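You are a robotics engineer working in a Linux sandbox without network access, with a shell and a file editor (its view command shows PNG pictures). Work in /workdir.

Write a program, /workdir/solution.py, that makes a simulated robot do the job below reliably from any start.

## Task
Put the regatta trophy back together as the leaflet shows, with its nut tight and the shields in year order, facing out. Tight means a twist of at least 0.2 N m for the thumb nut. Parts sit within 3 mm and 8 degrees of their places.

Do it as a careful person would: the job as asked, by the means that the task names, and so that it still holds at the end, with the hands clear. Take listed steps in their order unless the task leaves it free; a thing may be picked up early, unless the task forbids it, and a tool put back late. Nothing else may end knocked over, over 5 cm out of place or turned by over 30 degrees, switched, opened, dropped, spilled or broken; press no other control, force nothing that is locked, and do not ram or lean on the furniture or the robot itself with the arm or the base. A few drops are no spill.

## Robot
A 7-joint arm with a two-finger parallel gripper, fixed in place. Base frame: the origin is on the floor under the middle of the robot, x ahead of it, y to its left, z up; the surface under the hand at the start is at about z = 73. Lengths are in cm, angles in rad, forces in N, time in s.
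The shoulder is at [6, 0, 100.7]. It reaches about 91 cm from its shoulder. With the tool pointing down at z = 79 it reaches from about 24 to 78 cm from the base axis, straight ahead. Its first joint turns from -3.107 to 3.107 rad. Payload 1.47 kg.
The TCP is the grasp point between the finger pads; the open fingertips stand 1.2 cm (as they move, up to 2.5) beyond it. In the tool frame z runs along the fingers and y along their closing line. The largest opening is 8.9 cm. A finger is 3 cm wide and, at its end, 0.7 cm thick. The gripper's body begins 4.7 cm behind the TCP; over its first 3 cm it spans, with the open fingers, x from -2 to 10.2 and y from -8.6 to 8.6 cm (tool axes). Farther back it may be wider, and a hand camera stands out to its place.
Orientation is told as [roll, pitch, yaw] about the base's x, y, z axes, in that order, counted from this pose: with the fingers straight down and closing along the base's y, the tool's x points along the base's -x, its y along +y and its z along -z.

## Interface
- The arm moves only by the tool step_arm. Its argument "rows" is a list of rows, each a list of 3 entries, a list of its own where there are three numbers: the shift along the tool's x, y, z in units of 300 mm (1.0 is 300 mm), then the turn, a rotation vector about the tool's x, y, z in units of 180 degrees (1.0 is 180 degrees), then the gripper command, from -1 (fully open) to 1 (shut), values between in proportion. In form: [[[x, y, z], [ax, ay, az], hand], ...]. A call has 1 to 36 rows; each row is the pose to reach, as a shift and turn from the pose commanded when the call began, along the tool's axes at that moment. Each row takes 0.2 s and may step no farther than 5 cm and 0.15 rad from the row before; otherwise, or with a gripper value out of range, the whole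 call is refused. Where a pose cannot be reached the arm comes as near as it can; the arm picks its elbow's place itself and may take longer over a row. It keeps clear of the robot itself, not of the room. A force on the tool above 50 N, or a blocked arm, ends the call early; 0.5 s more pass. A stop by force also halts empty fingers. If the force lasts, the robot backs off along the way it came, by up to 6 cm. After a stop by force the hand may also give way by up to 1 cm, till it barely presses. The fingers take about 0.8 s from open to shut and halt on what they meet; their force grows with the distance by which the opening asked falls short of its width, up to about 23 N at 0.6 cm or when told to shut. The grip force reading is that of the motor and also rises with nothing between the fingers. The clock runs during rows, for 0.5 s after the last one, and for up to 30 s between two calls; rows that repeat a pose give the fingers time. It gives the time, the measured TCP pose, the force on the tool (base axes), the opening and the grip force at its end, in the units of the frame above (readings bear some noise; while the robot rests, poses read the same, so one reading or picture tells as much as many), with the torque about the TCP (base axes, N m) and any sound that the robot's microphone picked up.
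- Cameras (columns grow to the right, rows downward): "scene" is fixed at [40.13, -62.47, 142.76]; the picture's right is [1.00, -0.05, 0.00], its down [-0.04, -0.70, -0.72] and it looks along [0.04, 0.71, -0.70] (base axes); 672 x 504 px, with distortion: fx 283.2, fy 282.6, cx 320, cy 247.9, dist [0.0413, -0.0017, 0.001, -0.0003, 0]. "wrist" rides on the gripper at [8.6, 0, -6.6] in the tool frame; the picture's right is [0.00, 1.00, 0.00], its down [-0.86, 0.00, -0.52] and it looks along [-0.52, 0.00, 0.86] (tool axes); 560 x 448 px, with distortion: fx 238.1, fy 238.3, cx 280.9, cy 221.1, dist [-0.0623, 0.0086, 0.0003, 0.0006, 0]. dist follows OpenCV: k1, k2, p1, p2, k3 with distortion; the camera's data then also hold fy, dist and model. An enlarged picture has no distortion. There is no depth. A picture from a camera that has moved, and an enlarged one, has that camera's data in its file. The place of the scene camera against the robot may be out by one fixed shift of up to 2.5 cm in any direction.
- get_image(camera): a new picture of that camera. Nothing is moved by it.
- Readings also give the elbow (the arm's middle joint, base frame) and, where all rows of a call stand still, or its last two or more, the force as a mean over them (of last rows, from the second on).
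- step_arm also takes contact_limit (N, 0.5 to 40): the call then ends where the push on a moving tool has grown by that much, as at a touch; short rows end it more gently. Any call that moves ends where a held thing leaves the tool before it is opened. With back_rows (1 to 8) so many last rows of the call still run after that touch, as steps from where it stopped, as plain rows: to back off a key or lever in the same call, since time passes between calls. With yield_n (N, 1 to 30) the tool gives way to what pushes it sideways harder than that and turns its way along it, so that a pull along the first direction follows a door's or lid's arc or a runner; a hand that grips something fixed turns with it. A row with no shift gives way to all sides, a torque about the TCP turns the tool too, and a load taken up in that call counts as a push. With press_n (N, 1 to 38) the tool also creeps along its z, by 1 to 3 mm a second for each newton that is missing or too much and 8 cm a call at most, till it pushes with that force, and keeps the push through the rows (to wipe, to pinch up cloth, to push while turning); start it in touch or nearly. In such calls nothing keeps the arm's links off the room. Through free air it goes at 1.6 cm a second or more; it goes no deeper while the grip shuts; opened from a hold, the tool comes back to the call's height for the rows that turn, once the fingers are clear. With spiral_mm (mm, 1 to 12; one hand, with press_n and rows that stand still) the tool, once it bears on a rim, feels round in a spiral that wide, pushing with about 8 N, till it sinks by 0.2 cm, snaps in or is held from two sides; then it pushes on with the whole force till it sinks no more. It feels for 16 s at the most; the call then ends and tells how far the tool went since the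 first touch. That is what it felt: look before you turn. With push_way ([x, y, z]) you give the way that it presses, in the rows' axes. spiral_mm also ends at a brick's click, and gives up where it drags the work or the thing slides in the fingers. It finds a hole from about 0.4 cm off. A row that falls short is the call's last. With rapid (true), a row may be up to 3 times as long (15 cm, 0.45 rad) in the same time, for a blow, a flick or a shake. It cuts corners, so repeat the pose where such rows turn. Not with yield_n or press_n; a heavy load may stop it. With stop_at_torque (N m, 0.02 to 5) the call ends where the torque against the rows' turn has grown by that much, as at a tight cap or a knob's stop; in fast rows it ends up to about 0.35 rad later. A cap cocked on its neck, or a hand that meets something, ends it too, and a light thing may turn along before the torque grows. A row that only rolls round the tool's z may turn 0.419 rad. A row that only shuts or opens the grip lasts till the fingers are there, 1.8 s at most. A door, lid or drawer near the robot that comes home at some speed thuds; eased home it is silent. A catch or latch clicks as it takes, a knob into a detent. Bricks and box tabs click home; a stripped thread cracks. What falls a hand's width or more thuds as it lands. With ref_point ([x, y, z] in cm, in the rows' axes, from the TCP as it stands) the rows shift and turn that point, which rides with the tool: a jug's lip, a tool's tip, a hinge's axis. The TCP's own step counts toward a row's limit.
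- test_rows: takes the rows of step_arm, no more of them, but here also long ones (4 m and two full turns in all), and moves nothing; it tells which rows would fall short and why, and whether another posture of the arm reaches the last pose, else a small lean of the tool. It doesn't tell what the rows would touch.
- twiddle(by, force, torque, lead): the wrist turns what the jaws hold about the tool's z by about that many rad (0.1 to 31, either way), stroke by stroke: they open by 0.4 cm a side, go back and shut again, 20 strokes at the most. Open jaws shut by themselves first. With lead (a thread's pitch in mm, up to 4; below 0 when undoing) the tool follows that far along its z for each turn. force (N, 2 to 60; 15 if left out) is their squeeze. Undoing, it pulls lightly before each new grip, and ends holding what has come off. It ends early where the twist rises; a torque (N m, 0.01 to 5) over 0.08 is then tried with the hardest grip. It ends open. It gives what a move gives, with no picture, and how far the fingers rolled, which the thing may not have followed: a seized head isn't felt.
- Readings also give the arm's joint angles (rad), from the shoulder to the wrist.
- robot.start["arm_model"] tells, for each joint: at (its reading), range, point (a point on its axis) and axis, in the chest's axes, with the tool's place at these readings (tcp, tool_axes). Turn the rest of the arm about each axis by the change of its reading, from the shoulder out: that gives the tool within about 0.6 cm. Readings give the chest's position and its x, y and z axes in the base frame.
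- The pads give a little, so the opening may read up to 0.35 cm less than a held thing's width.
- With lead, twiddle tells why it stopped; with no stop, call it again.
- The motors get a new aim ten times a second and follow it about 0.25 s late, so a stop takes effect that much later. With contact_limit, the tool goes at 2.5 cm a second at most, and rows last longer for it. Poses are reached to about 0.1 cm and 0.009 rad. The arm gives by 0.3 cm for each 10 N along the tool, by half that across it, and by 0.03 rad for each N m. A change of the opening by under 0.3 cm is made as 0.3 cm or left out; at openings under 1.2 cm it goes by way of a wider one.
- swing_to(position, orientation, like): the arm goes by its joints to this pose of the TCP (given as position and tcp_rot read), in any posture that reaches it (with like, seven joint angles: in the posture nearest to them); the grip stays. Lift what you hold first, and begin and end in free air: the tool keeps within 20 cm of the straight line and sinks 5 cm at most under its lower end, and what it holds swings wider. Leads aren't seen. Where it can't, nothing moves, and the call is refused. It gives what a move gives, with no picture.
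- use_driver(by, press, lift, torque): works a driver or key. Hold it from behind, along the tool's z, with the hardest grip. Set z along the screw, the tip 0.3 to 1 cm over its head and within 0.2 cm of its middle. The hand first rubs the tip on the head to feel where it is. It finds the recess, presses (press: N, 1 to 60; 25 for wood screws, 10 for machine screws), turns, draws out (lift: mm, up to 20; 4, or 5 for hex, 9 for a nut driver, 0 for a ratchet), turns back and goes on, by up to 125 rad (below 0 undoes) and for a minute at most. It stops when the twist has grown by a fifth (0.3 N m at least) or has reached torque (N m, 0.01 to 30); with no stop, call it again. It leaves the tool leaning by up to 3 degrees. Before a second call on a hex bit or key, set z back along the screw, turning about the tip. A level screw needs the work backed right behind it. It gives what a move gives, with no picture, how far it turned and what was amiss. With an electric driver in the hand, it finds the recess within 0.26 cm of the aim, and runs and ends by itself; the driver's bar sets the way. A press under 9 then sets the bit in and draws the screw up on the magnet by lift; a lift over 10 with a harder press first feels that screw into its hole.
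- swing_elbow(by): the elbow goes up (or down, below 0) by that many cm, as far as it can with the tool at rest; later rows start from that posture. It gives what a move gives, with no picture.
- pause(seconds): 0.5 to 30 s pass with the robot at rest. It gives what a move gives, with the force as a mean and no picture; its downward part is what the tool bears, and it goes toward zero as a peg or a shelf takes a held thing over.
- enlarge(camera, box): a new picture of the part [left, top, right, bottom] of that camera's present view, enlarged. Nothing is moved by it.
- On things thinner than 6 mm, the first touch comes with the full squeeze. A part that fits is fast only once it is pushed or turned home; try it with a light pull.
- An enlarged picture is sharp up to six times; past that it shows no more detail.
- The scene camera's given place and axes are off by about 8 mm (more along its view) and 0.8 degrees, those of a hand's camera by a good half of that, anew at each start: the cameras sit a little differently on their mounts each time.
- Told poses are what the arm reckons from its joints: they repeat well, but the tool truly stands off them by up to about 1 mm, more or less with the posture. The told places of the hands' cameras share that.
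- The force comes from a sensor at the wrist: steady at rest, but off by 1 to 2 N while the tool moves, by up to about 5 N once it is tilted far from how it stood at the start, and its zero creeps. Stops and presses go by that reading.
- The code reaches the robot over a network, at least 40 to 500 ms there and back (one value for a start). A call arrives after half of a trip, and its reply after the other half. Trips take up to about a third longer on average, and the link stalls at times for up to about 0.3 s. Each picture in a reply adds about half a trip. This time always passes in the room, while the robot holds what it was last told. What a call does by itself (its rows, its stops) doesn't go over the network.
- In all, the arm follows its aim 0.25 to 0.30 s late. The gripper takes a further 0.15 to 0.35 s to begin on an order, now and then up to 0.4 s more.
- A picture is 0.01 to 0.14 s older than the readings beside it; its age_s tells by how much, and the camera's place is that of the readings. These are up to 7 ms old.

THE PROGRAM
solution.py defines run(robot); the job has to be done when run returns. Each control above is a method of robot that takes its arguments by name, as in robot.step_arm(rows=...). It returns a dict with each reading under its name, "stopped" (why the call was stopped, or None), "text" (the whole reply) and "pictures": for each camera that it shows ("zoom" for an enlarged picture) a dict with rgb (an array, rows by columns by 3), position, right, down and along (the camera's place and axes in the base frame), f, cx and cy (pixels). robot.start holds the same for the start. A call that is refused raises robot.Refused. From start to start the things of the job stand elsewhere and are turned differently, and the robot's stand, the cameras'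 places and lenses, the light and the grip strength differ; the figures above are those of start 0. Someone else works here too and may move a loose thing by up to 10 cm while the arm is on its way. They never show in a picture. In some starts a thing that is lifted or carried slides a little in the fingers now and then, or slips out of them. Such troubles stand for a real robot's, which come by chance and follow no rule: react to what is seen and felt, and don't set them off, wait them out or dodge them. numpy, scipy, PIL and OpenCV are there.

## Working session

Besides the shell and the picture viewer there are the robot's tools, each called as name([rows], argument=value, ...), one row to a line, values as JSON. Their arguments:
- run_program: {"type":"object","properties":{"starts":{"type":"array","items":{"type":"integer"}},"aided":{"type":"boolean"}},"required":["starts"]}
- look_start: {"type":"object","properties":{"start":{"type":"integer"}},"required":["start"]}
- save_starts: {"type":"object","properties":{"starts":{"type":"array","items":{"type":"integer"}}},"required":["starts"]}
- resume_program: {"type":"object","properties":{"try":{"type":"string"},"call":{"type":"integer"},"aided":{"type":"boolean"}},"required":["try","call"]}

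Start 0 reads:
clock: 0.0
position: [25.34, 36.25, 104.33]
tcp_rot: [0.0, 0.002, 0.0]
ft_force: [0.0, 0.0, 0.0]
wrist_torque: [0.0, 0.0, 0.0]
width: 8.89
grip_force: 0.1
joint angles: [1.091, -0.23, -0.01, 2.065, -0.002, 1.309, -2.059]
elbow: [5.31, -1.4, 130.4]
chest position: [-0.01, 0.0, 100.69]
chest axes: [[1.0, 0.0, 0.0], [0.0, 1.0, 0.0], [0.0, 0.0, 1.0]]
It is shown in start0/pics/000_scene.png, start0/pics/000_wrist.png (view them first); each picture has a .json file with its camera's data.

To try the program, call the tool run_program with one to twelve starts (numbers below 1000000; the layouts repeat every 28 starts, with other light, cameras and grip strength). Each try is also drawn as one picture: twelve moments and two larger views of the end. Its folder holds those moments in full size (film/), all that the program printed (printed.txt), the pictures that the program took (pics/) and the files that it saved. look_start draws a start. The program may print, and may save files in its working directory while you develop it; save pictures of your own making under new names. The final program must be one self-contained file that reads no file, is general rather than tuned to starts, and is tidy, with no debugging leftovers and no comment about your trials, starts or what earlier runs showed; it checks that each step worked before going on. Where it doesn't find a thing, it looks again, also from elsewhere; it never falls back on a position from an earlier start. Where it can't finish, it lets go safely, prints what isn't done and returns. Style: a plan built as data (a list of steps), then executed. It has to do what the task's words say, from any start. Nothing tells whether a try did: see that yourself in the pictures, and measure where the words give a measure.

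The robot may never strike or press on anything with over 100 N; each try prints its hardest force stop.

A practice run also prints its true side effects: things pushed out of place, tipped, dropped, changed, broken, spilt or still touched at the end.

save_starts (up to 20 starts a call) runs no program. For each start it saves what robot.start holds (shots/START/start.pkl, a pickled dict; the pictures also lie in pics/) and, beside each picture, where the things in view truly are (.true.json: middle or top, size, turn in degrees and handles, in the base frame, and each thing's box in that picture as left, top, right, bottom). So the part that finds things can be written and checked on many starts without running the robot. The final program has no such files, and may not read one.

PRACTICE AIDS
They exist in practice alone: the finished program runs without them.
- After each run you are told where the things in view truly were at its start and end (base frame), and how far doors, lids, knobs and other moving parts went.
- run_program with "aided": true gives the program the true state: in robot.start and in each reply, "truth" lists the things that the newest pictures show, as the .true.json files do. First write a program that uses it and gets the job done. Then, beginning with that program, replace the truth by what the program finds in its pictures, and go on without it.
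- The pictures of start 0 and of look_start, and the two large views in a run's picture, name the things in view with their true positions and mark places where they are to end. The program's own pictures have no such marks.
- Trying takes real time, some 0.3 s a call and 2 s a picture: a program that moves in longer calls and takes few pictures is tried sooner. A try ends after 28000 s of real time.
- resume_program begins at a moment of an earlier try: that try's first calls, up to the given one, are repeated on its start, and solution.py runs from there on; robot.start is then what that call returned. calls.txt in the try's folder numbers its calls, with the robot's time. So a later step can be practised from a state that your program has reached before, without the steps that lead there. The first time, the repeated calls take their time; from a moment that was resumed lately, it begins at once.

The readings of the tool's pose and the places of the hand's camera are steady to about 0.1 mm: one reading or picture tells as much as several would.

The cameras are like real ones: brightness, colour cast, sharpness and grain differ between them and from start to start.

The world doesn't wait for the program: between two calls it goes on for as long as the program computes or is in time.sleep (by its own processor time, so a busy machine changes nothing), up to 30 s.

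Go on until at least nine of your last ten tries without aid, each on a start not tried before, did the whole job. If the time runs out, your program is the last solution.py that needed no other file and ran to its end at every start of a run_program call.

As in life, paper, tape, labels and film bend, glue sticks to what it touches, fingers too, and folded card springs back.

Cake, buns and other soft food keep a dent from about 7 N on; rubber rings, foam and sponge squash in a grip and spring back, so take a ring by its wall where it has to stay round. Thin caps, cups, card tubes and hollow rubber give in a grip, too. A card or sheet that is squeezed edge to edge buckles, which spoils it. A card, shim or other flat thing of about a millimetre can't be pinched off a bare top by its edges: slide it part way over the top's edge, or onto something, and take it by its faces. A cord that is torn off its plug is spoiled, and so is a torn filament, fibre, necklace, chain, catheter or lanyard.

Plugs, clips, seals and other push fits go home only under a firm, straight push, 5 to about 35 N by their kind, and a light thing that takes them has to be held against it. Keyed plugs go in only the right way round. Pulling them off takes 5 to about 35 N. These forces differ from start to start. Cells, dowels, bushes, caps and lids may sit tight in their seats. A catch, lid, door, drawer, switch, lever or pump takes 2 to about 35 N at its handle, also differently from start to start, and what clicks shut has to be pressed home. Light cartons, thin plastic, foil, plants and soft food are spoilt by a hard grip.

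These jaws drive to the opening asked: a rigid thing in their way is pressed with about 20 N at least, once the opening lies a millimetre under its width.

```bash
cd /workdir; ls -laR . | head -50; cat start0/pics/*.json; nproc; free -g; python3 -c "import numpy, scipy, cv2, PIL, sys; print(sys.version, numpy.__version__, scipy.__version__, cv2.__version__, PIL.__version__)"
```

```text
.:
total 16
drwxr-xr-x  4 agent agent 4096 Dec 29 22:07 .
drwxr-xr-x 22 root  root  4096 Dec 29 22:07 ..
drwxr-xr-x  2 agent agent 4096 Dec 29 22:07 pics
drwxr-xr-x  3 agent agent 4096 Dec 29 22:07 start0

./pics:
total 8
drwxr-xr-x 2 agent agent 4096 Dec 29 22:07 .
drwxr-xr-x 4 agent agent 4096 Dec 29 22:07 ..

./start0:
total 12
drwxr-xr-x 3 agent agent 4096 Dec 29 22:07 .
drwxr-xr-x 4 agent agent 4096 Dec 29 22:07 ..
drwxr-xr-x 2 agent agent 4096 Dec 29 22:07 pics

./start0/pics:
total 920
drwxr-xr-x 2 agent agent   4096 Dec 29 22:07 .
drwxr-xr-x 3 agent agent   4096 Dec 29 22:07 ..
-rw-r--r-- 1 agent agent    274 Jan  1  1970 000_scene.json
-rw-r--r-- 1 agent agent 557811 Jan  1  1970 000_scene.png
-rw-r--r-- 1 agent agent    270 Jan  1  1970 000_wrist.json
-rw-r--r-- 1 agent agent 363681 Jan  1  1970 000_wrist.png
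{"position": [40.13, -62.47, 142.76], "right": [0.9987, -0.0506, 0.0], "down": [-0.0354, -0.6981, -0.7151], "along": [0.0362, 0.7142, -0.699], "f": 283.2, "cx": 320.0, "cy": 247.9, "fy": 282.6, "dist": [0.0413, -0.0017, 0.001, -0.0003, 0], "model": "radial", "age_s": 0.039}{"position": [16.75, 36.3, 111.14], "right": [0.0004, 1.0, -0.001], "down": [0.8563, 0.0003, 0.5164], "along": [0.5164, -0.0011, -0.8563], "f": 238.1, "cx": 280.9, "cy": 221.1, "fy": 238.3, "dist": [-0.0623, 0.0086, 0.0003, 0.0006, 0], "model": "radial", "age_s": 0.025}2
               total        used        free      shared  buff/cache   available
Mem:               3           0           3           0           0           3
Swap:              0           0           0
3.13.15 (main, Aug  5 2026, 12:25:43) [GCC 15.3.0] 2.3.5 1.16.1 4.12.0 12.3.0
```

View /workdir/start0/pics/000_scene.png

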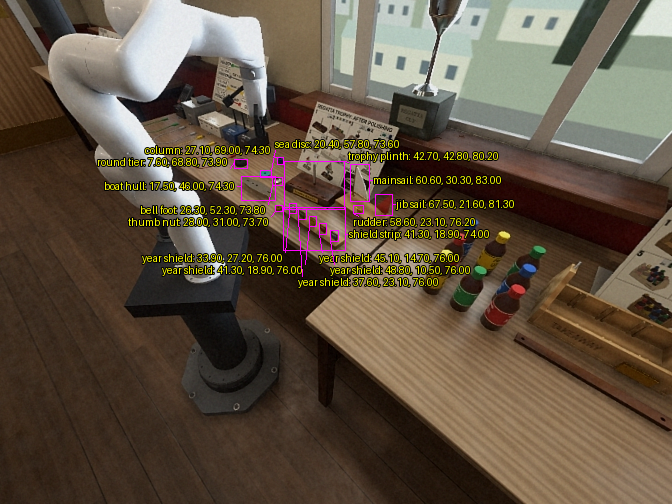

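View /workdir/start0/pics/000_wrist.png

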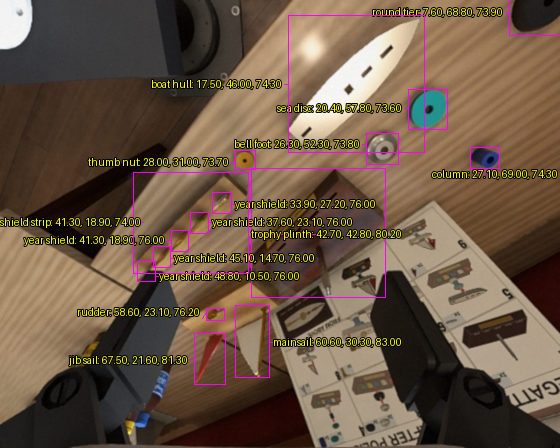

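save_starts(starts=[0,1,2,3,4,5,6,7,8,9,10,11,12,13,14,15,16,17,18,19])

```text
shots/0: start.pkl, pics/000_scene.true.json, pics/000_wrist.true.json
shots/1: start.pkl, pics/000_scene.true.json, pics/000_wrist.true.json
shots/2: start.pkl, pics/000_scene.true.json, pics/000_wrist.true.json
shots/3: start.pkl, pics/000_scene.true.json, pics/000_wrist.true.json
shots/4: start.pkl, pics/000_scene.true.json, pics/000_wrist.true.json
shots/5: start.pkl, pics/000_scene.true.json, pics/000_wrist.true.json
shots/6: start.pkl, pics/000_scene.true.json, pics/000_wrist.true.json
shots/7: start.pkl, pics/000_scene.true.json, pics/000_wrist.true.json
shots/8: start.pkl, pics/000_scene.true.json, pics/000_wrist.true.json
shots/9: start.pkl, pics/000_scene.true.json, pics/000_wrist.true.json
shots/10: start.pkl, pics/000_scene.true.json, pics/000_wrist.true.json
shots/11: start.pkl, pics/000_scene.true.json, pics/000_wrist.true.json
shots/12: start.pkl, pics/000_scene.true.json, pics/000_wrist.true.json
shots/13: start.pkl, pics/000_scene.true.json, pics/000_wrist.true.json
shots/14: start.pkl, pics/000_scene.true.json, pics/000_wrist.true.json
shots/15: start.pkl, pics/000_scene.true.json, pics/000_wrist.true.json
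shots/16: start.pkl, pics/000_scene.true.json, pics/000_wrist.true.json
shots/17: start.pkl, pics/000_scene.true.json, pics/000_wrist.true.json
shots/18: start.pkl, pics/000_scene.true.json, pics/000_wrist.true.json
shots/19: start.pkl, pics/000_scene.true.json, pics/000_wrist.true.json
```

look_start(start=1)

```text
clock: 0.0
position: [47.09, 1.68, 106.8]
tcp_rot: [0.0, 0.0, 0.0]
ft_force: [0.0, 0.0, 0.0]
wrist_torque: [0.0, 0.0, 0.0]
width: 8.88
grip_force: 0.1
joint angles: [1.48, -0.668, -1.052, 1.957, -0.567, 1.562, -2.597]
elbow: [9.12, -16.5, 125.3]
chest position: [0.0, -0.01, 100.68]
chest axes: [[1.0, 0.0, 0.0], [0.0, 1.0, 0.0], [0.0, 0.0, 1.0]]
pictures: runs/002_start1/pics/000_scene.png, runs/002_start1/pics/000_wrist.png
```

```bash
cd /workdir; ls -R shots/0 runs; cat shots/0/pics/000_scene.true.json; echo; python3 -c "
import pickle
d=pickle.load(open('shots/0/start.pkl','rb'))
for k,v in d.items():
    if k=='pictures':
        for c,p in v.items():
            print(c,{a:(b.shape if hasattr(b,'shape') else b) for a,b in p.items()})
    else: print(k,v)
"
```

```text
runs:
002_start1

runs/002_start1:
pics

runs/002_start1/pics:
000_scene.json
000_scene.png
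000_wrist.json
000_wrist.png

shots/0:
pics
start.pkl

shots/0/pics:
000_scene.json
000_scene.png
000_scene.true.json
000_wrist.json
000_wrist.png
000_wrist.true.json
{"time_s": 0.0, "things": [{"name": "trophy plinth", "centre": [42.7, 42.8, 80.2], "size": [23.6, 12.6, 14.5], "yaw": -39.0, "tilt": 0, "foot_top_z": [73.0, 87.5], "box": [284, 161, 344, 209]}, {"name": "round tier", "centre": [7.6, 68.8, 73.9], "size": [5.8, 5.8, 1.8], "yaw": -159.0, "tilt": 0, "foot_top_z": [73.0, 74.8], "box": [234, 159, 247, 168]}, {"name": "bell foot", "centre": [26.3, 52.3, 73.8], "size": [4.6, 4.6, 1.6], "yaw": 2.0, "tilt": 0, "foot_top_z": [73.0, 74.6], "box": [272, 177, 282, 185]}, {"name": "column", "centre": [27.1, 69.0, 74.3], "size": [2.6, 2.6, 2.6], "yaw": 176.0, "tilt": 0, "foot_top_z": [73.0, 75.6], "box": [277, 157, 283, 164]}, {"name": "sea disc", "centre": [20.4, 57.8, 73.6], "size": [5.0, 5.0, 1.2], "yaw": 65.0, "tilt": 0, "foot_top_z": [73.0, 74.2], "box": [260, 170, 271, 177]}, {"name": "boat hull", "centre": [17.5, 46.0, 74.3], "size": [20.0, 5.6, 2.6], "yaw": -44.0, "tilt": 0, "foot_top_z": [73.0, 75.6], "box": [241, 176, 275, 200]}, {"name": "mainsail", "centre": [60.6, 30.3, 83.0], "size": [9.0, 0.8, 15.9], "yaw": -51.0, "tilt": 2, "foot_top_z": [74.9, 91.2], "box": [350, 164, 369, 201]}, {"name": "jib sail", "centre": [67.5, 21.6, 81.3], "size": [5.9, 0.8, 12.2], "yaw": -51.0, "tilt": 0, "foot_top_z": [75.2, 87.4], "box": [375, 194, 392, 215]}, {"name": "rudder", "centre": [58.6, 23.1, 76.2], "size": [4.7, 1.0, 5.6], "yaw": -51.0, "tilt": 0, "foot_top_z": [73.4, 79.0], "box": [353, 205, 363, 213]}, {"name": "year shield", "centre": [45.1, 14.7, 76.0], "size": [3.4, 0.4, 4.4], "yaw": -48.0, "tilt": 0, "foot_top_z": [73.8, 78.2], "box": [319, 223, 326, 234]}, {"name":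 "year shield", "centre": [33.9, 27.2, 76.0], "size": [3.4, 0.4, 4.4], "yaw": -48.0, "tilt": 0, "foot_top_z": [73.8, 78.2], "box": [289, 203, 296, 213]}, {"name": "year shield", "centre": [48.8, 10.5, 76.0], "size": [3.4, 0.4, 4.4], "yaw": -48.0, "tilt": 0, "foot_top_z": [73.8, 78.2], "box": [330, 230, 338, 241]}, {"name": "year shield", "centre": [41.3, 18.9, 76.0], "size": [3.4, 0.4, 4.4], "yaw": -48.0, "tilt": 0, "foot_top_z": [73.8, 78.2], "box": [309, 216, 316, 226]}, {"name": "year shield", "centre": [37.6, 23.1, 76.0], "size": [3.4, 0.4, 4.4], "yaw": -48.0, "tilt": 0, "foot_top_z": [73.8, 78.2], "box": [298, 209, 306, 219]}, {"name": "thumb nut", "centre": [28.0, 31.0, 73.7], "size": [2.7, 2.7, 1.4], "yaw": 101.0, "tilt": 0, "foot_top_z": [73.0, 74.4], "box": [275, 205, 282, 211]}, {"name": "shield strip", "centre": [41.3, 18.9, 74.0], "size": [28.0, 5.0, 2.0], "yaw": -48.0, "tilt": 0, "foot_top_z": [73.0, 75.0], "box": [283, 207, 345, 250]}]}
stopped None
text clock: 0.0
position: [25.34, 36.25, 104.33]
tcp_rot: [0.0, 0.002, 0.0]
ft_force: [0.0, 0.0, 0.0]
wrist_torque: [0.0, 0.0, 0.0]
width: 8.89
grip_force: 0.1
joint angles: [1.091, -0.23, -0.01, 2.065, -0.002, 1.309, -2.059]
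elbow: [5.31, -1.4, 130.4]
chest position: [-0.01, 0.0, 100.69]
chest axes: [[1.0, 0.0, 0.0], [0.0, 1.0, 0.0], [0.0, 0.0, 1.0]]
clock 0.0
position [25.34, 36.25, 104.33]
tcp_rot [0.0, 0.002, 0.0]
ft_force [0.0, 0.0, 0.0]
wrist_torque [0.0, 0.0, 0.0]
width 8.89
grip_force 0.1
joint angles [1.091, -0.23, -0.01, 2.065, -0.002, 1.309, -2.059]
elbow [5.31, -1.4, 130.4]
chest position [-0.01, 0.0, 100.69]
chest axes [[1.0, 0.0, 0.0], [0.0, 1.0, 0.0], [0.0, 0.0, 1.0]]
scene {'position': (3,), 'right': (3,), 'down': (3,), 'along': (3,), 'f': 283.2, 'cx': 320.0, 'cy': 247.9, 'fy': 282.6, 'dist': (5,), 'model': 'radial', 'age_s': 0.039, 'rgb': (504, 672, 3)}
wrist {'position': (3,), 'right': (3,), 'down': (3,), 'along': (3,), 'f': 238.1, 'cx': 280.9, 'cy': 221.1, 'fy': 238.3, 'dist': (5,), 'model': 'radial', 'age_s': 0.025, 'rgb': (448, 560, 3)}
arm_model {'at': [1.09135, -0.23108, -0.00977, 2.06438, -0.00105, 1.309, -2.05914], 'range': [[-3.05433, 3.05433], [-2.02458, 2.05949], [-3.05433, 3.05433], [-0.05236, 3.15905], [-3.05433, 3.05433], [-1.65806, 3.10669], [-3.05433, 3.05433]], 'point': [[6.0, 0.0, 0.0], [6.0, 0.0, 0.0], [2.9, -5.95, 28.52], [5.31, -1.44, 29.72], [21.79, 29.53, 28.32], [21.79, 29.53, 28.32], [25.34, 36.24, 18.61]], 'axis': [[0.0, 0.0, 1.0], [-0.8872, 0.4613, 0.0], [-0.1057, -0.2032, 0.9734], [-0.8828, 0.4698, 0.0022], [0.4532, 0.8528, -0.2596], [-0.8829, 0.4695, 0.0013], [-0.0015, -0.0001, -1.0]], 'slides': [False, False, False, False, False, False, False], 'tcp': [25.32, 36.24, 3.63], 'tool_axes': [[-1.0, 0.0004, 0.0015], [0.0004, 1.0, -0.0001], [-0.0015, -0.0001, -1.0]]}
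```

View /workdir/runs/002_start1/pics/000_scene.png

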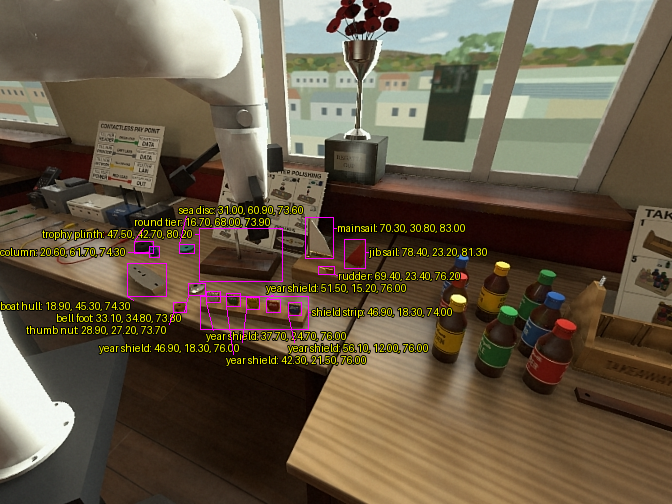

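View /workdir/runs/002_start1/pics/000_wrist.png

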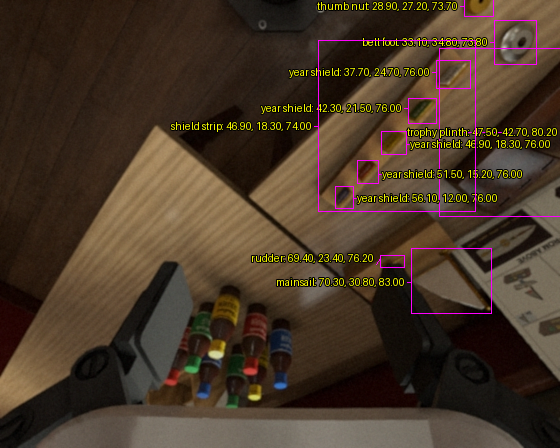

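save_starts(starts=[20,21,22,23,24,25,26,27,28,29,30,31])

```text
shots/20: start.pkl, pics/000_scene.true.json, pics/000_wrist.true.json
shots/21: start.pkl, pics/000_scene.true.json, pics/000_wrist.true.json
shots/22: start.pkl, pics/000_scene.true.json, pics/000_wrist.true.json
shots/23: start.pkl, pics/000_scene.true.json, pics/000_wrist.true.json
shots/24: start.pkl, pics/000_scene.true.json, pics/000_wrist.true.json
shots/25: start.pkl, pics/000_scene.true.json, pics/000_wrist.true.json
shots/26: start.pkl, pics/000_scene.true.json, pics/000_wrist.true.json
shots/27: start.pkl, pics/000_scene.true.json, pics/000_wrist.true.json
shots/28: start.pkl, pics/000_scene.true.json, pics/000_wrist.true.json
shots/29: start.pkl, pics/000_scene.true.json, pics/000_wrist.true.json
shots/30: start.pkl, pics/000_scene.true.json, pics/000_wrist.true.json
shots/31: start.pkl, pics/000_scene.true.json, pics/000_wrist.true.json
```

```bash
cd /workdir; cat > dump.py <<'E'
import pickle, json, sys
for s in range(32):
    d=pickle.load(open(f'shots/{s}/start.pkl','rb'))
    t={}
    for c in ('scene','wrist'):
        for i,th in enumerate(json.load(open(f'shots/{s}/pics/000_{c}.true.json'))['things']):
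            t[(th['name'],tuple(th['centre']))]=th
    print('==',s,d['position'],d['tcp_rot'],d['chest position'],'cam',d['pictures']['scene']['position'],d['pictures']['scene']['f'],d['pictures']['scene']['rgb'].shape,d['pictures']['wrist']['f'],d['pictures']['wrist']['rgb'].shape)
    print('   '+'; '.join(f"{k[0]} {k[1][0]},{k[1][1]},{k[1][2]} y{v['yaw']:.0f}" for k,v in t.items() if k[0]!='year shield'))
E
python3 dump.py
```

```text
== 0 [25.34, 36.25, 104.33] [0.0, 0.002, 0.0] [-0.01, 0.0, 100.69] cam [ 40.13 -62.47 142.76] 283.2 (504, 672, 3) 238.1 (448, 560, 3)
   trophy plinth 42.7,42.8,80.2 y-39; round tier 7.6,68.8,73.9 y-159; bell foot 26.3,52.3,73.8 y2; column 27.1,69.0,74.3 y176; sea disc 20.4,57.8,73.6 y65; boat hull 17.5,46.0,74.3 y-44; mainsail 60.6,30.3,83.0 y-51; jib sail 67.5,21.6,81.3 y-51; rudder 58.6,23.1,76.2 y-51; thumb nut 28.0,31.0,73.7 y101; shield strip 41.3,18.9,74.0 y-48
== 1 [47.09, 1.68, 106.8] [0.0, 0.0, 0.0] [0.0, -0.01, 100.68] cam [ 41.08 -47.1  127.5 ] 310.7 (504, 672, 3) 238.1 (448, 560, 3)
   trophy plinth 47.5,42.7,80.2 y148; round tier 16.7,68.0,73.9 y62; bell foot 33.1,34.8,73.8 y-81; column 20.6,61.7,74.3 y-116; sea disc 31.0,60.9,73.6 y-163; boat hull 18.9,45.3,74.3 y-61; mainsail 70.3,30.8,83.0 y-43; jib sail 78.4,23.2,81.3 y-43; rudder 69.4,23.4,76.2 y-43; thumb nut 28.9,27.2,73.7 y-10; shield strip 46.9,18.3,74.0 y-34
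== 2 [-5.43, 51.6, 106.2] [0.0, -0.002, 0.0] [0.01, -0.0, 100.69] cam [ 38.67  63.74 142.2 ] 335.4 (504, 672, 3) 238.1 (448, 560, 3)Traceback (most recent call last):
  File "/workdir/dump.py", line 9, in <module>
    print('   '+'; '.join(f"{k[0]} {k[1][0]},{k[1][1]},{k[1][2]} y{v['yaw']:.0f}" for k,v in t.items() if k[0]!='year shield'))
                ~~~~~~~~~^^^^^^^^^^^^^^^^^^^^^^^^^^^^^^^^^^^^^^^^^^^^^^^^^^^^^^^^^^^^^^^^^^^^^^^^^^^^^^^^^^^^^^^^^^^^^^^^^^^^^
  File "/workdir/dump.py", line 9, in <genexpr>
    print('   '+'; '.join(f"{k[0]} {k[1][0]},{k[1][1]},{k[1][2]} y{v['yaw']:.0f}" for k,v in t.items() if k[0]!='year shield'))
                                                                   ~^^^^^^^
KeyError: 'yaw'
```

```bash
cd /workdir; sed -i "s/y{v\['yaw'\]:.0f}/y{v.get('yaw')}/" dump.py; python3 dump.py; cat shots/2/pics/000_scene.true.json
```

```text
== 0 [25.34, 36.25, 104.33] [0.0, 0.002, 0.0] [-0.01, 0.0, 100.69] cam [ 40.13 -62.47 142.76] 283.2 (504, 672, 3) 238.1 (448, 560, 3)
   trophy plinth 42.7,42.8,80.2 y-39.0; round tier 7.6,68.8,73.9 y-159.0; bell foot 26.3,52.3,73.8 y2.0; column 27.1,69.0,74.3 y176.0; sea disc 20.4,57.8,73.6 y65.0; boat hull 17.5,46.0,74.3 y-44.0; mainsail 60.6,30.3,83.0 y-51.0; jib sail 67.5,21.6,81.3 y-51.0; rudder 58.6,23.1,76.2 y-51.0; thumb nut 28.0,31.0,73.7 y101.0; shield strip 41.3,18.9,74.0 y-48.0
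== 1 [47.09, 1.68, 106.8] [0.0, 0.0, 0.0] [0.0, -0.01, 100.68] cam [ 41.08 -47.1  127.5 ] 310.7 (504, 672, 3) 238.1 (448, 560, 3)
   trophy plinth 47.5,42.7,80.2 y148.0; round tier 16.7,68.0,73.9 y62.0; bell foot 33.1,34.8,73.8 y-81.0; column 20.6,61.7,74.3 y-116.0; sea disc 31.0,60.9,73.6 y-163.0; boat hull 18.9,45.3,74.3 y-61.0; mainsail 70.3,30.8,83.0 y-43.0; jib sail 78.4,23.2,81.3 y-43.0; rudder 69.4,23.4,76.2 y-43.0; thumb nut 28.9,27.2,73.7 y-10.0; shield strip 46.9,18.3,74.0 y-34.0
== 2 [-5.43, 51.6, 106.2] [0.0, -0.002, 0.0] [0.01, -0.0, 100.69] cam [ 38.67  63.74 142.2 ] 335.4 (504, 672, 3) 238.1 (448, 560, 3)
   trophy plinth 30.6,49.8,80.2 y-52.0; round tier 19.7,41.7,73.9 y-130.0; bell foot 18.2,70.8,73.8 y-133.0; column 12.8,74.7,74.3 y106.0; sea disc 5.9,65.6,73.6 y-174.0; boat hull 4.7,51.1,74.3 y-59.0; mainsail 46.6,32.6,83.0 y-55.0; jib sail 52.9,23.5,81.3 y-55.0; rudder 44.2,25.6,76.2 y-55.0; thumb nut 13.0,56.6,73.7 y-99.0; red lead -13.2,75.9,73.3 yNone
== 3 [36.94, 1.8, 109.92] [-0.002, 0.002, -0.002] [0.0, 0.0, 100.7] cam [  6.79  49.59 142.2 ] 315.4 (504, 672, 3) 238.1 (448, 560, 3)
   trophy plinth 43.7,38.8,80.2 y-49.0; round tier 35.5,68.8,73.9 y-111.0; bell foot 16.6,70.8,73.8 y101.0; column 21.7,62.8,74.3 y-64.0; sea disc 29.7,50.0,73.6 y-173.0; boat hull 14.3,35.3,74.3 y128.0; mainsail 58.9,24.9,83.0 y-43.0; jib sail 67.0,17.3,81.3 y-43.0; rudder 58.0,17.6,76.2 y-43.0; thumb nut 30.8,23.7,73.7 y-86.0; shield strip 45.9,12.4,74.0 y-38.0
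== 4 [16.53, 47.32, 102.79] [0.0, 0.0, 0.0] [0.0, -0.0, 100.72] cam [ 39.27  48.95 141.92] 308.7 (504, 672, 3) 238.1 (448, 560, 3)
   trophy plinth 44.6,43.5,80.2 y44.0; round tier 28.3,44.5,73.9 y91.0; bell foot 14.6,68.8,73.8 y-178.0; column 39.0,60.7,74.3 y68.0; sea disc 14.8,45.0,73.6 y159.0; boat hull 16.2,55.1,74.3 y133.0; mainsail 53.9,30.7,83.0 y-29.0; jib sail 63.7,25.3,81.3 y-29.0; rudder 54.9,23.3,76.2 y-29.0; thumb nut 27.4,57.4,73.7 y-124.0; shield strip 38.9,24.6,74.0 y-40.0
== 5 [11.98, 47.47, 103.59] [0.0, 0.0, 0.0] [0.0, -0.01, 100.69] cam [ 39.5   63.68 125.98] 225.8 (504, 672, 3) 238.1 (448, 560, 3)
   trophy plinth 43.2,48.7,80.2 y-37.0; round tier 27.3,59.3,73.9 y96.0; bell foot 16.5,70.8,73.8 y-106.0; column 26.4,69.2,74.3 y89.0; sea disc 15.4,54.7,73.6 y-162.0; boat hull 27.1,39.6,74.3 y-49.0; mainsail 62.4,34.9,83.0 y-74.0; jib sail 65.6,24.3,81.3 y-74.0; rudder 57.9,29.0,76.2 y-74.0; thumb nut 13.9,45.4,73.7 y-126.0; red lead -2.6,72.3,73.3 yNone
== 6 [17.39, 39.61, 109.38] [0.0, 0.0, 0.0] [0.01, 0.0, 100.71] cam [ 39.76  49.22 141.78] 355.5 (504, 672, 3) 238.1 (448, 560, 3)
   trophy plinth 41.9,42.4,80.2 y-61.0; round tier 18.2,74.7,73.9 y38.0; bell foot 27.1,69.9,73.8 y-139.0; column 8.4,63.9,74.3 y-175.0; sea disc 20.7,63.0,73.6 y-17.0; boat hull 5.6,54.5,74.3 y-58.0; mainsail 59.0,29.2,83.0 y-35.0; jib sail 68.1,22.8,81.3 y-35.0; rudder 59.2,21.7,76.2 y-35.0; thumb nut 16.1,39.7,73.7 y114.0; shield strip 31.2,26.9,74.0 y-62.0
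== 7 [25.04, 35.3, 109.44] [0.0, 0.0, 0.0] [0.01, -0.01, 100.71] cam [ 39.04 -46.76 144.16] 273.5 (504, 672, 3) 238.1 (448, 560, 3)
   trophy plinth 37.4,39.6,80.2 y-45.0; round tier 19.8,71.5,73.9 y177.0; bell foot 16.6,60.5,73.8 y-127.0; column 14.8,53.3,74.3 y6.0; sea disc 19.1,41.9,73.6 y-29.0; boat hull 7.9,37.7,74.3 y-45.0; mainsail 52.0,23.8,83.0 y-42.0; jib sail 60.3,16.4,81.3 y-42.0; rudder 51.3,16.4,76.2 y-42.0; thumb nut 3.2,68.8,73.7 y33.0; shield strip 30.7,24.1,74.0 y-46.0
== 8 [50.96, -1.44, 100.58] [-0.002, 0.0, -0.002] [-0.0, -0.01, 100.72] cam [  6.59 -62.16 127.82] 251.4 (504, 672, 3) 238.1 (448, 560, 3)
   trophy plinth 63.4,22.0,80.2 y-42.0; round tier 40.8,28.0,73.9 y115.0; bell foot 52.1,40.8,73.8 y137.0; column 47.9,57.7,74.3 y-162.0; sea disc 27.6,42.4,73.6 y-51.0; boat hull 31.4,23.2,74.3 y-49.0; mainsail 76.8,4.4,83.0 y-27.0; jib sail 86.6,-0.7,81.3 y-27.0; rudder 77.9,-3.0,76.2 y-27.0; thumb nut 47.4,20.2,73.7 y161.0; shield strip 56.8,0.2,74.0 y-49.0
== 9 [-2.9, 37.31, 100.2] [0.0, 0.0, 0.0] [-0.0, -0.01, 100.71] cam [ 39.14  63.61 142.09] 252.2 (504, 672, 3) 238.1 (448, 560, 3)
   trophy plinth 30.0,45.7,80.2 y-48.0; round tier 5.9,65.6,73.9 y57.0; bell foot 18.3,32.8,73.8 y-82.0; column 17.9,67.2,74.3 y105.0; sea disc 0.3,74.1,73.6 y143.0; boat hull 5.8,45.1,74.3 y-45.0; mainsail 46.5,30.7,83.0 y-53.0; jib sail 53.3,21.9,81.3 y-53.0; rudder 44.4,23.6,76.2 y-53.0; thumb nut -4.3,59.9,73.7 y-24.0
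== 10 [45.62, -7.85, 102.09] [0.0, 0.0, 0.002] [-0.01, 0.01, 100.71] cam [  5.81 -62.77 142.6 ] 260.0 (504, 672, 3) 238.1 (448, 560, 3)
   trophy plinth 60.3,-22.0,80.2 y79.0; round tier 52.4,-1.1,73.9 y84.0; bell foot 63.9,-4.2,73.8 y-36.0; column 77.5,6.3,74.3 y141.0; sea disc 57.6,14.4,73.6 y-8.0; boat hull 40.8,-6.4,74.3 y-101.0; mainsail 61.4,-50.0,83.0 y-64.0; jib sail 66.3,-60.0,81.3 y-64.0; rudder 57.9,-56.5,76.2 y-64.0; thumb nut 72.0,0.1,73.7 y104.0; red plug 56.0,22.2,73.6 y-90.0
== 11 [47.21, -19.87, 106.24] [0.0, 0.0, 0.002] [0.0, -0.0, 100.71] cam [  5.82 -47.68 142.68] 268.5 (504, 672, 3) 238.1 (448, 560, 3)
   trophy plinth 54.1,3.9,80.2 y-89.0; round tier 42.3,3.9,73.9 y107.0; bell foot 51.6,46.8,73.8 y15.0; column 37.9,42.7,74.3 y151.0; sea disc 51.9,27.6,73.6 y49.0; boat hull 37.9,26.8,74.3 y113.0; mainsail 58.4,-17.0,83.0 y-81.0; jib sail 60.2,-28.0,81.3 y-81.0; rudder 53.2,-22.3,76.2 y-81.0; thumb nut 31.4,10.1,73.7 y-179.0; sail block 56.1,-21.6,75.2 y-81.0
== 12 [41.05, 32.42, 108.53] [0.0, 0.0, 0.0] [-0.01, -0.01, 100.71] cam [  6.08  49.82 125.86] 218.9 (504, 672, 3) 238.1 (448, 560, 3)
   trophy plinth 36.9,43.3,80.2 y-68.0; round tier -4.7,63.0,73.9 y-50.0; bell foot 25.6,59.1,73.8 y-143.0; column 2.3,47.8,74.3 y14.0; sea disc 12.2,58.6,73.6 y34.0; boat hull 14.7,40.7,74.3 y-54.0; mainsail 51.0,26.8,83.0 y-38.0; jib sail 59.8,20.0,81.3 y-38.0; rudder 50.8,19.4,76.2 y-38.0; thumb nut 10.5,78.5,73.7 y-119.0; sail block 52.5,21.9,75.2 y-38.0
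== 13 [26.31, 34.71, 104.9] [-0.002, 0.0, -0.002] [0.01, 0.01, 100.68] cam [ 20.79 -62.49 143.03] 256.9 (504, 672, 3) 238.1 (448, 560, 3)
   trophy plinth 42.1,42.4,80.2 y-37.0; round tier 24.7,51.7,73.9 y-43.0; bell foot 32.2,78.2,73.8 y-124.0; column 11.4,62.9,74.3 y-100.0; sea disc 22.9,60.2,73.6 y53.0; boat hull 21.3,37.4,74.3 y-78.0; mainsail 57.1,25.9,83.0 y-50.0; jib sail 64.2,17.4,81.3 y-50.0; rudder 55.3,18.7,76.2 y-50.0; thumb nut 10.9,55.8,73.7 y-34.0; shield strip 41.8,17.1,74.0 y-34.0
== 14 [43.43, 30.58, 104.5] [0.0, 0.0, 0.0] [0.01, 0.01, 100.7] cam [  6.87  50.22 126.23] 218.9 (504, 672, 3) 238.1 (448, 560, 3)
   trophy plinth 38.7,37.4,80.2 y-45.0; round tier 14.0,34.2,73.9 y-10.0; bell foot 22.0,73.3,73.8 y-94.0; column 6.6,68.5,74.3 y-29.0; sea disc 21.9,58.2,73.6 y7.0; boat hull 4.4,47.1,74.3 y129.0; mainsail 57.7,27.0,83.0 y-33.0; jib sail 67.0,20.9,81.3 y-33.0; rudder 58.1,19.5,76.2 y-33.0; thumb nut 25.4,49.3,73.7 y-42.0; leaflet 52.0,54.8,86.3 y-45.0
== 15 [43.18, 24.15, 99.74] [0.0, 0.0, 0.0] [-0.01, 0.01, 100.69] cam [ 39.85 -62.24 143.01] 302.3 (504, 672, 3) 238.1 (448, 560, 3)
   trophy plinth 39.2,32.7,80.2 y-45.0; round tier 28.7,54.6,73.9 y-71.0; bell foot 22.4,42.8,73.8 y-140.0; column 17.5,50.7,74.3 y124.0; sea disc 21.5,30.8,73.6 y-85.0; boat hull 3.9,55.1,74.3 y-114.0; mainsail 61.2,25.3,83.0 y-41.0; jib sail 69.6,18.0,81.3 y-41.0; rudder 60.6,17.9,76.2 y-41.0; thumb nut 12.9,32.4,73.7 y-150.0; shield strip 40.6,8.2,74.0 y-52.0
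== 16 [43.07, 3.97, 104.81] [0.002, 0.0, 0.0] [0.0, 0.01, 100.7] cam [ 39.22  62.94 126.44] 218.9 (504, 672, 3) 238.1 (448, 560, 3)
   trophy plinth 49.9,43.0,80.2 y-47.0; round tier 31.9,56.5,73.9 y52.0; bell foot 25.3,69.0,73.8 y-80.0; column 40.8,66.1,74.3 y-103.0; sea disc 12.9,68.7,73.6 y-126.0; boat hull 19.4,47.1,74.3 y-15.0; mainsail 62.7,27.6,83.0 y-45.0; jib sail 70.5,19.7,81.3 y-45.0; rudder 61.5,20.3,76.2 y-45.0; thumb nut 41.7,17.2,73.7 y25.0; shield strip 44.4,23.9,74.0 y-44.0
== 17 [38.89, -4.5, 109.46] [-0.001, 0.0, 0.0] [-0.01, -0.0, 100.71] cam [  7.11  49.87 142.38] 241.5 (504, 672, 3) 238.1 (448, 560, 3)
   trophy plinth 50.7,44.8,80.2 y-46.0; round tier 33.1,61.6,73.9 y43.0; bell foot 34.8,39.0,73.8 y-175.0; column 29.7,32.2,74.3 y134.0; sea disc 11.7,62.5,73.6 y9.0; boat hull 20.5,46.4,74.3 y-58.0; mainsail 64.9,30.2,83.0 y-27.0; jib sail 74.8,25.2,81.3 y-27.0; rudder 66.0,22.9,76.2 y-27.0; thumb nut 21.2,73.3,73.7 y-169.0
== 18 [45.77, 7.09, 102.18] [0.0, 0.0, -0.002] [0.01, -0.0, 100.68] cam [ 39.88  48.8  141.9 ] 242.9 (504, 672, 3) 238.1 (448, 560, 3)
   trophy plinth 53.3,46.6,80.2 y122.0; round tier 30.8,63.9,73.9 y-138.0; bell foot 42.7,65.8,73.8 y-42.0; column 42.6,40.2,74.3 y-170.0; sea disc 23.6,71.4,73.6 y113.0; boat hull 25.0,57.5,74.3 y-42.0; mainsail 64.6,27.0,83.0 y-40.0; jib sail 73.1,19.9,81.3 y-40.0; rudder 64.1,19.6,76.2 y-40.0; thumb nut 38.7,33.7,73.7 y-174.0; shield strip 51.8,19.1,74.0 y-35.0
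== 19 [39.17, 28.99, 106.83] [0.0, 0.002, -0.001] [-0.0, 0.01, 100.71] cam [ 39.96  63.57 141.99] 285.1 (504, 672, 3) 238.1 (448, 560, 3)
   trophy plinth 38.7,50.1,80.2 y-31.0; round tier 21.4,60.3,73.9 y99.0; bell foot 8.3,64.6,73.8 y43.0; column 18.6,68.1,74.3 y-18.0; sea disc 8.0,79.8,73.6 y-53.0; boat hull 3.7,58.1,74.3 y-48.0; mainsail 61.7,36.7,83.0 y-57.0; jib sail 67.6,27.3,81.3 y-57.0; rudder 59.0,29.8,76.2 y-57.0; thumb nut 46.9,29.4,73.7 y80.0; shield strip 43.0,22.7,74.0 y-40.0
== 20 [13.35, 44.11, 106.51] [0.0, 0.0, 0.0] [-0.01, -0.01, 100.68] cam [ 40.21  49.51 141.73] 283.4 (504, 672, 3) 238.1 (448, 560, 3)
   trophy plinth 41.7,48.4,80.2 y-39.0; round tier 28.0,74.9,73.9 y140.0; bell foot 13.8,66.5,73.8 y27.0; column 18.6,58.1,74.3 y-26.0; sea disc 27.1,64.1,73.6 y30.0; boat hull 13.9,49.1,74.3 y126.0; mainsail 60.3,30.2,83.0 y-42.0; jib sail 68.6,22.8,81.3 y-42.0; rudder 59.6,22.8,76.2 y-42.0; thumb nut 20.2,68.9,73.7 y-64.0
== 21 [12.71, 38.67, 100.22] [0.0, 0.0, 0.0] [0.01, 0.01, 100.71] cam [ 39.39  49.23 141.82] 253.5 (504, 672, 3) 238.1 (448, 560, 3)
   trophy plinth 38.7,47.5,80.2 y142.0; round tier 18.7,67.1,73.9 y144.0; bell foot 23.7,57.7,73.8 y-4.0; column 17.4,54.6,74.3 y-116.0; sea disc 19.5,44.4,73.6 y166.0; boat hull 5.7,55.5,74.3 y-50.0; mainsail 57.0,28.9,83.0 y-33.0; jib sail 66.4,22.9,81.3 y-33.0; rudder 57.5,21.5,76.2 y-33.0; thumb nut 27.6,65.3,73.7 y-174.0
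== 22 [16.19, 50.32, 100.39] [0.0, 0.0, 0.0] [-0.0, 0.02, 100.7] cam [ 41.59 -46.89 128.62] 253.3 (504, 672, 3) 238.1 (448, 560, 3)
   trophy plinth 32.8,54.2,80.2 y-41.0; round tier 7.2,56.4,73.9 y-146.0; bell foot 12.8,47.4,73.8 y87.0; column 4.9,70.8,74.3 y142.0; sea disc 16.5,68.6,73.6 y-136.0; boat hull -0.6,76.9,74.3 y45.0; mainsail 48.8,40.8,83.0 y-49.0; jib sail 56.1,32.4,81.3 y-49.0; rudder 47.2,33.5,76.2 y-49.0; thumb nut 34.4,34.1,73.7 y89.0; shield strip 26.9,26.9,74.0 y-42.0
== 23 [42.66, -17.97, 100.43] [0.0, 0.0, 0.0] [0.0, -0.01, 100.68] cam [  6.36  62.65 126.95] 307.6 (504, 672, 3) 238.1 (448, 560, 3)
   trophy plinth 52.6,12.4,80.2 y3.0; round tier 49.0,25.0,73.9 y-9.0; bell foot 57.7,44.2,73.8 y-147.0; column 32.0,44.0,74.3 y-15.0; sea disc 46.0,36.4,73.6 y-103.0; boat hull 34.2,19.9,74.3 y-83.0; mainsail 53.3,-14.9,83.0 y-102.0; jib sail 51.0,-25.8,81.3 y-102.0; rudder 46.5,-18.0,76.2 y-102.0; thumb nut 56.6,28.1,73.7 y156.0; sail block 49.5,-18.4,75.2 y-102.0
== 24 [12.29, 47.31, 101.65] [0.0, 0.0, 0.0] [0.0, 0.01, 100.71] cam [ 38.72  48.94 126.1 ] 314.0 (504, 672, 3) 238.1 (448, 560, 3)
   trophy plinth 32.3,47.9,80.2 y-47.0; round tier 13.2,61.5,73.9 y83.0; bell foot 5.9,72.7,73.8 y-71.0; column 9.8,34.5,74.3 y-8.0; sea disc 0.3,63.5,73.6 y71.0; boat hull 10.5,46.4,74.3 y-52.0; mainsail 47.3,30.4,83.0 y-72.0; jib sail 50.8,19.9,81.3 y-72.0; rudder 43.0,24.4,76.2 y-72.0; thumb nut 19.3,74.8,73.7 y-139.0; leaflet 44.4,62.0,86.3 y-45.0
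== 25 [45.2, 28.41, 99.08] [0.0, 0.0, 0.0] [0.02, -0.0, 100.7] cam [ 39.54 -47.73 142.54] 275.0 (504, 672, 3) 238.1 (448, 560, 3)
   trophy plinth 37.3,43.6,80.2 y-49.0; round tier 14.5,56.3,73.9 y127.0; bell foot 2.3,70.3,73.8 y-47.0; column 15.6,65.4,74.3 y-6.0; sea disc 22.4,39.3,73.6 y-105.0; boat hull 9.8,48.5,74.3 y-51.0; mainsail 55.9,30.1,83.0 y-67.0; jib sail 60.2,19.9,81.3 y-67.0; rudder 52.1,23.7,76.2 y-67.0; thumb nut 17.6,72.2,73.7 y-76.0; sail block 54.8,25.1,75.2 y-67.0
== 26 [22.45, 36.74, 102.19] [0.0, 0.0, 0.0] [-0.02, 0.01, 100.7] cam [ 38.93  48.75 126.09] 274.4 (504, 672, 3) 238.1 (448, 560, 3)
   trophy plinth 26.1,47.3,80.2 y-43.0; round tier 6.7,43.4,73.9 y-85.0; bell foot 17.0,38.7,73.8 y49.0; column 18.5,71.3,74.3 y150.0; sea disc 5.9,62.2,73.6 y25.0; boat hull -6.1,55.4,74.3 y-78.0; mainsail 48.9,38.7,83.0 y-42.0; jib sail 57.2,31.3,81.3 y-42.0; rudder 48.2,31.3,76.2 y-42.0; thumb nut 8.9,73.2,73.7 y-15.0; shield strip 28.9,22.7,74.0 y-47.0
== 27 [44.71, 29.24, 102.5] [0.0, -0.002, 0.002] [-0.01, -0.01, 100.69] cam [ 41.41 -47.88 142.77] 284.1 (504, 672, 3) 238.1 (448, 560, 3)
   trophy plinth 50.8,41.4,80.2 y-47.0; round tier 11.4,65.5,73.9 y-143.0; bell foot 27.6,67.5,73.8 y20.0; column 39.7,55.3,74.3 y-70.0; sea disc 23.3,59.8,73.6 y16.0; boat hull 17.3,45.6,74.3 y-47.0; mainsail 67.3,27.9,83.0 y-46.0; jib sail 75.0,19.9,81.3 y-46.0; rudder 66.0,20.5,76.2 y-46.0; thumb nut 34.3,51.8,73.7 y163.0; shield strip 48.9,25.3,74.0 y-42.0
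== 28 [41.51, 20.44, 103.97] [0.002, 0.0, 0.0] [0.01, 0.01, 100.69] cam [ 39.5   49.02 141.86] 310.2 (504, 672, 3) 238.1 (448, 560, 3)
   trophy plinth 42.7,42.8,80.2 y-39.0; round tier 7.6,68.8,73.9 y-159.0; bell foot 26.3,52.3,73.8 y2.0; column 27.1,69.0,74.3 y176.0; sea disc 20.4,57.8,73.6 y65.0; boat hull 17.5,46.0,74.3 y-44.0; mainsail 60.6,30.3,83.0 y-51.0; jib sail 67.5,21.6,81.3 y-51.0; rudder 58.6,23.1,76.2 y-51.0; thumb nut 28.0,31.0,73.7 y101.0; shield strip 41.3,18.9,74.0 y-48.0
== 29 [34.85, 38.16, 106.4] [0.0, 0.001, 0.0] [0.01, -0.0, 100.7] cam [ 41.59 -62.03 144.15] 253.9 (504, 672, 3) 238.1 (448, 560, 3)
   trophy plinth 47.5,42.7,80.2 y148.0; round tier 16.7,68.0,73.9 y62.0; bell foot 33.1,34.8,73.8 y-81.0; column 20.6,61.7,74.3 y-116.0; sea disc 31.0,60.9,73.6 y-163.0; boat hull 18.9,45.3,74.3 y-61.0; mainsail 70.3,30.8,83.0 y-43.0; jib sail 78.4,23.2,81.3 y-43.0; rudder 69.4,23.4,76.2 y-43.0; thumb nut 28.9,27.2,73.7 y-10.0; shield strip 46.9,18.3,74.0 y-34.0
== 30 [40.95, 34.25, 107.83] [0.0, 0.002, -0.002] [-0.01, -0.0, 100.7] cam [ 38.4  -48.16 142.66] 278.3 (504, 672, 3) 238.1 (448, 560, 3)
   trophy plinth 30.6,49.8,80.2 y-52.0; round tier 19.7,41.7,73.9 y-130.0; bell foot 18.2,70.8,73.8 y-133.0; column 12.8,74.7,74.3 y106.0; sea disc 5.9,65.6,73.6 y-174.0; boat hull 4.7,51.1,74.3 y-59.0; mainsail 46.6,32.6,83.0 y-55.0; jib sail 52.9,23.5,81.3 y-55.0; rudder 44.2,25.6,76.2 y-55.0; thumb nut 13.0,56.6,73.7 y-99.0; sail block 46.5,27.5,75.2 y-55.0
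== 31 [45.6, 7.9, 100.07] [-0.002, 0.002, 0.0] [0.0, 0.0, 100.71] cam [  6.7   49.41 142.18] 285.6 (504, 672, 3) 238.1 (448, 560, 3)
   trophy plinth 43.7,38.8,80.2 y-49.0; round tier 35.5,68.8,73.9 y-111.0; bell foot 16.6,70.8,73.8 y101.0; column 21.7,62.8,74.3 y-64.0; sea disc 29.7,50.0,73.6 y-173.0; boat hull 14.3,35.3,74.3 y128.0; mainsail 58.9,24.9,83.0 y-43.0; jib sail 67.0,17.3,81.3 y-43.0; rudder 58.0,17.6,76.2 y-43.0; thumb nut 30.8,23.7,73.7 y-86.0; shield strip 45.9,12.4,74.0 y-38.0
{"time_s": 0.0, "things": [{"name": "trophy plinth", "centre": [30.6, 49.8, 80.2], "size": [23.6, 12.6, 14.5], "yaw": -52.0, "tilt": 0, "foot_top_z": [73.0, 87.5], "box": [233, 332, 360, 413]}, {"name": "round tier", "centre": [19.7, 41.7, 73.9], "size": [5.8, 5.8, 1.8], "yaw": -130.0, "tilt": 0, "foot_top_z": [73.0, 74.8], "box": [296, 292, 322, 318]}, {"name": "bell foot", "centre": [18.2, 70.8, 73.8], "size": [4.6, 4.6, 1.6], "yaw": -133.0, "tilt": 0, "foot_top_z": [73.0, 74.6], "box": [412, 388, 438, 416]}, {"name": "column", "centre": [12.8, 74.7, 74.3], "size": [2.6, 2.6, 2.6], "yaw": 106.0, "tilt": 0, "foot_top_z": [73.0, 75.6], "box": [451, 386, 471, 403]}, {"name": "sea disc", "centre": [5.9, 65.6, 73.6], "size": [5.0, 5.0, 1.2], "yaw": -174.0, "tilt": 0, "foot_top_z": [73.0, 74.2], "box": [425, 323, 452, 348]}, {"name": "boat hull", "centre": [4.7, 51.1, 74.3], "size": [20.0, 5.6, 2.6], "yaw": -59.0, "tilt": 0, "foot_top_z": [73.0, 75.6], "box": [341, 266, 434, 297]}, {"name": "mainsail", "centre": [46.6, 32.6, 83.0], "size": [9.0, 0.8, 15.9], "yaw": -55.0, "tilt": 2, "foot_top_z": [74.9, 91.2], "box": [145, 347, 197, 372]}, {"name": "jib sail", "centre": [52.9, 23.5, 81.3], "size": [5.9, 0.8, 12.2], "yaw": -55.0, "tilt": 0, "foot_top_z": [75.2, 87.4], "box": [65, 338, 127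, 359]}, {"name": "rudder", "centre": [44.2, 25.6, 76.2], "size": [4.7, 1.0, 5.6], "yaw": -55.0, "tilt": 0, "foot_top_z": [73.4, 79.0], "box": [148, 324, 173, 332]}, {"name": "year shield", "centre": [40.2, 18.2, 76.0], "size": [3.4, 0.4, 4.4], "yaw": -45.0, "tilt": 0, "foot_top_z": [73.8, 78.2], "box": [150, 290, 171, 299]}, {"name": "year shield", "centre": [28.3, 30.2, 76.0], "size": [3.4, 0.4, 4.4], "yaw": -45.0, "tilt": 0, "foot_top_z": [73.8, 78.2], "box": [232, 288, 250, 297]}, {"name": "year shield", "centre": [44.1, 14.3, 76.0], "size": [3.4, 0.4, 4.4], "yaw": -45.0, "tilt": 0, "foot_top_z": [73.8, 78.2], "box": [122, 291, 144, 300]}, {"name": "year shield", "centre": [36.2, 22.2, 76.0], "size": [3.4, 0.4, 4.4], "yaw": -45.0, "tilt": 0, "foot_top_z": [73.8, 78.2], "box": [178, 289, 198, 298]}, {"name": "year shield", "centre": [32.3, 26.2, 76.0], "size": [3.4, 0.4, 4.4], "yaw": -45.0, "tilt": 0, "foot_top_z": [73.8, 78.2], "box": [205, 289, 224, 298]}, {"name": "thumb nut", "centre": [13.0, 56.6, 73.7], "size": [2.7, 2.7, 1.4], "yaw": -99.0, "tilt": 0, "foot_top_z": [73.0, 74.4], "box": [376, 322, 390, 336]}, {"name": "red lead", "centre": [-13.2, 75.9, 73.3], "corners": [[-19.9, 76.6, 73.2], [-14.4, 68.9, 73.2], [-2.5, 78.4, 73.6], [-10.7, 86.6, 73.6]], "top_z": 73.6, "box": [496, 275, 577, 349]}]}
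```

```bash
cd /workdir; mkdir -p tmp; cat > montage.py <<'E'
import sys, cv2, numpy as np
def montage(files, cols, out, scale=1.0):
    ims=[cv2.imread(f) if isinstance(f,str) else f for f in files]
    ims=[cv2.resize(i,None,fx=scale,fy=scale,interpolation=cv2.INTER_AREA if scale<1 else cv2.INTER_CUBIC) for i in ims]
    h=max(i.shape[0] for i in ims); w=max(i.shape[1] for i in ims)
    rows=(len(ims)+cols-1)//cols
    M=np.zeros((rows*h,cols*w,3),np.uint8)
    for k,i in enumerate(ims):
        r,c=divmod(k,cols); M[r*h:r*h+i.shape[0],c*w:c*w+i.shape[1]]=i
    cv2.imwrite(out,M)
if __name__=='__main__':
    montage(sys.argv[4:],int(sys.argv[2]),sys.argv[1],float(sys.argv[3]))
E
python3 montage.py tmp/m.png 3 0.9 shots/{2,4,8,10,11,23}/pics/000_scene.png
python3 montage.py tmp/m2.png 3 1 shots/{2,4,8,10,11,23}/pics/000_wrist.png
```

```text
(no output)
```

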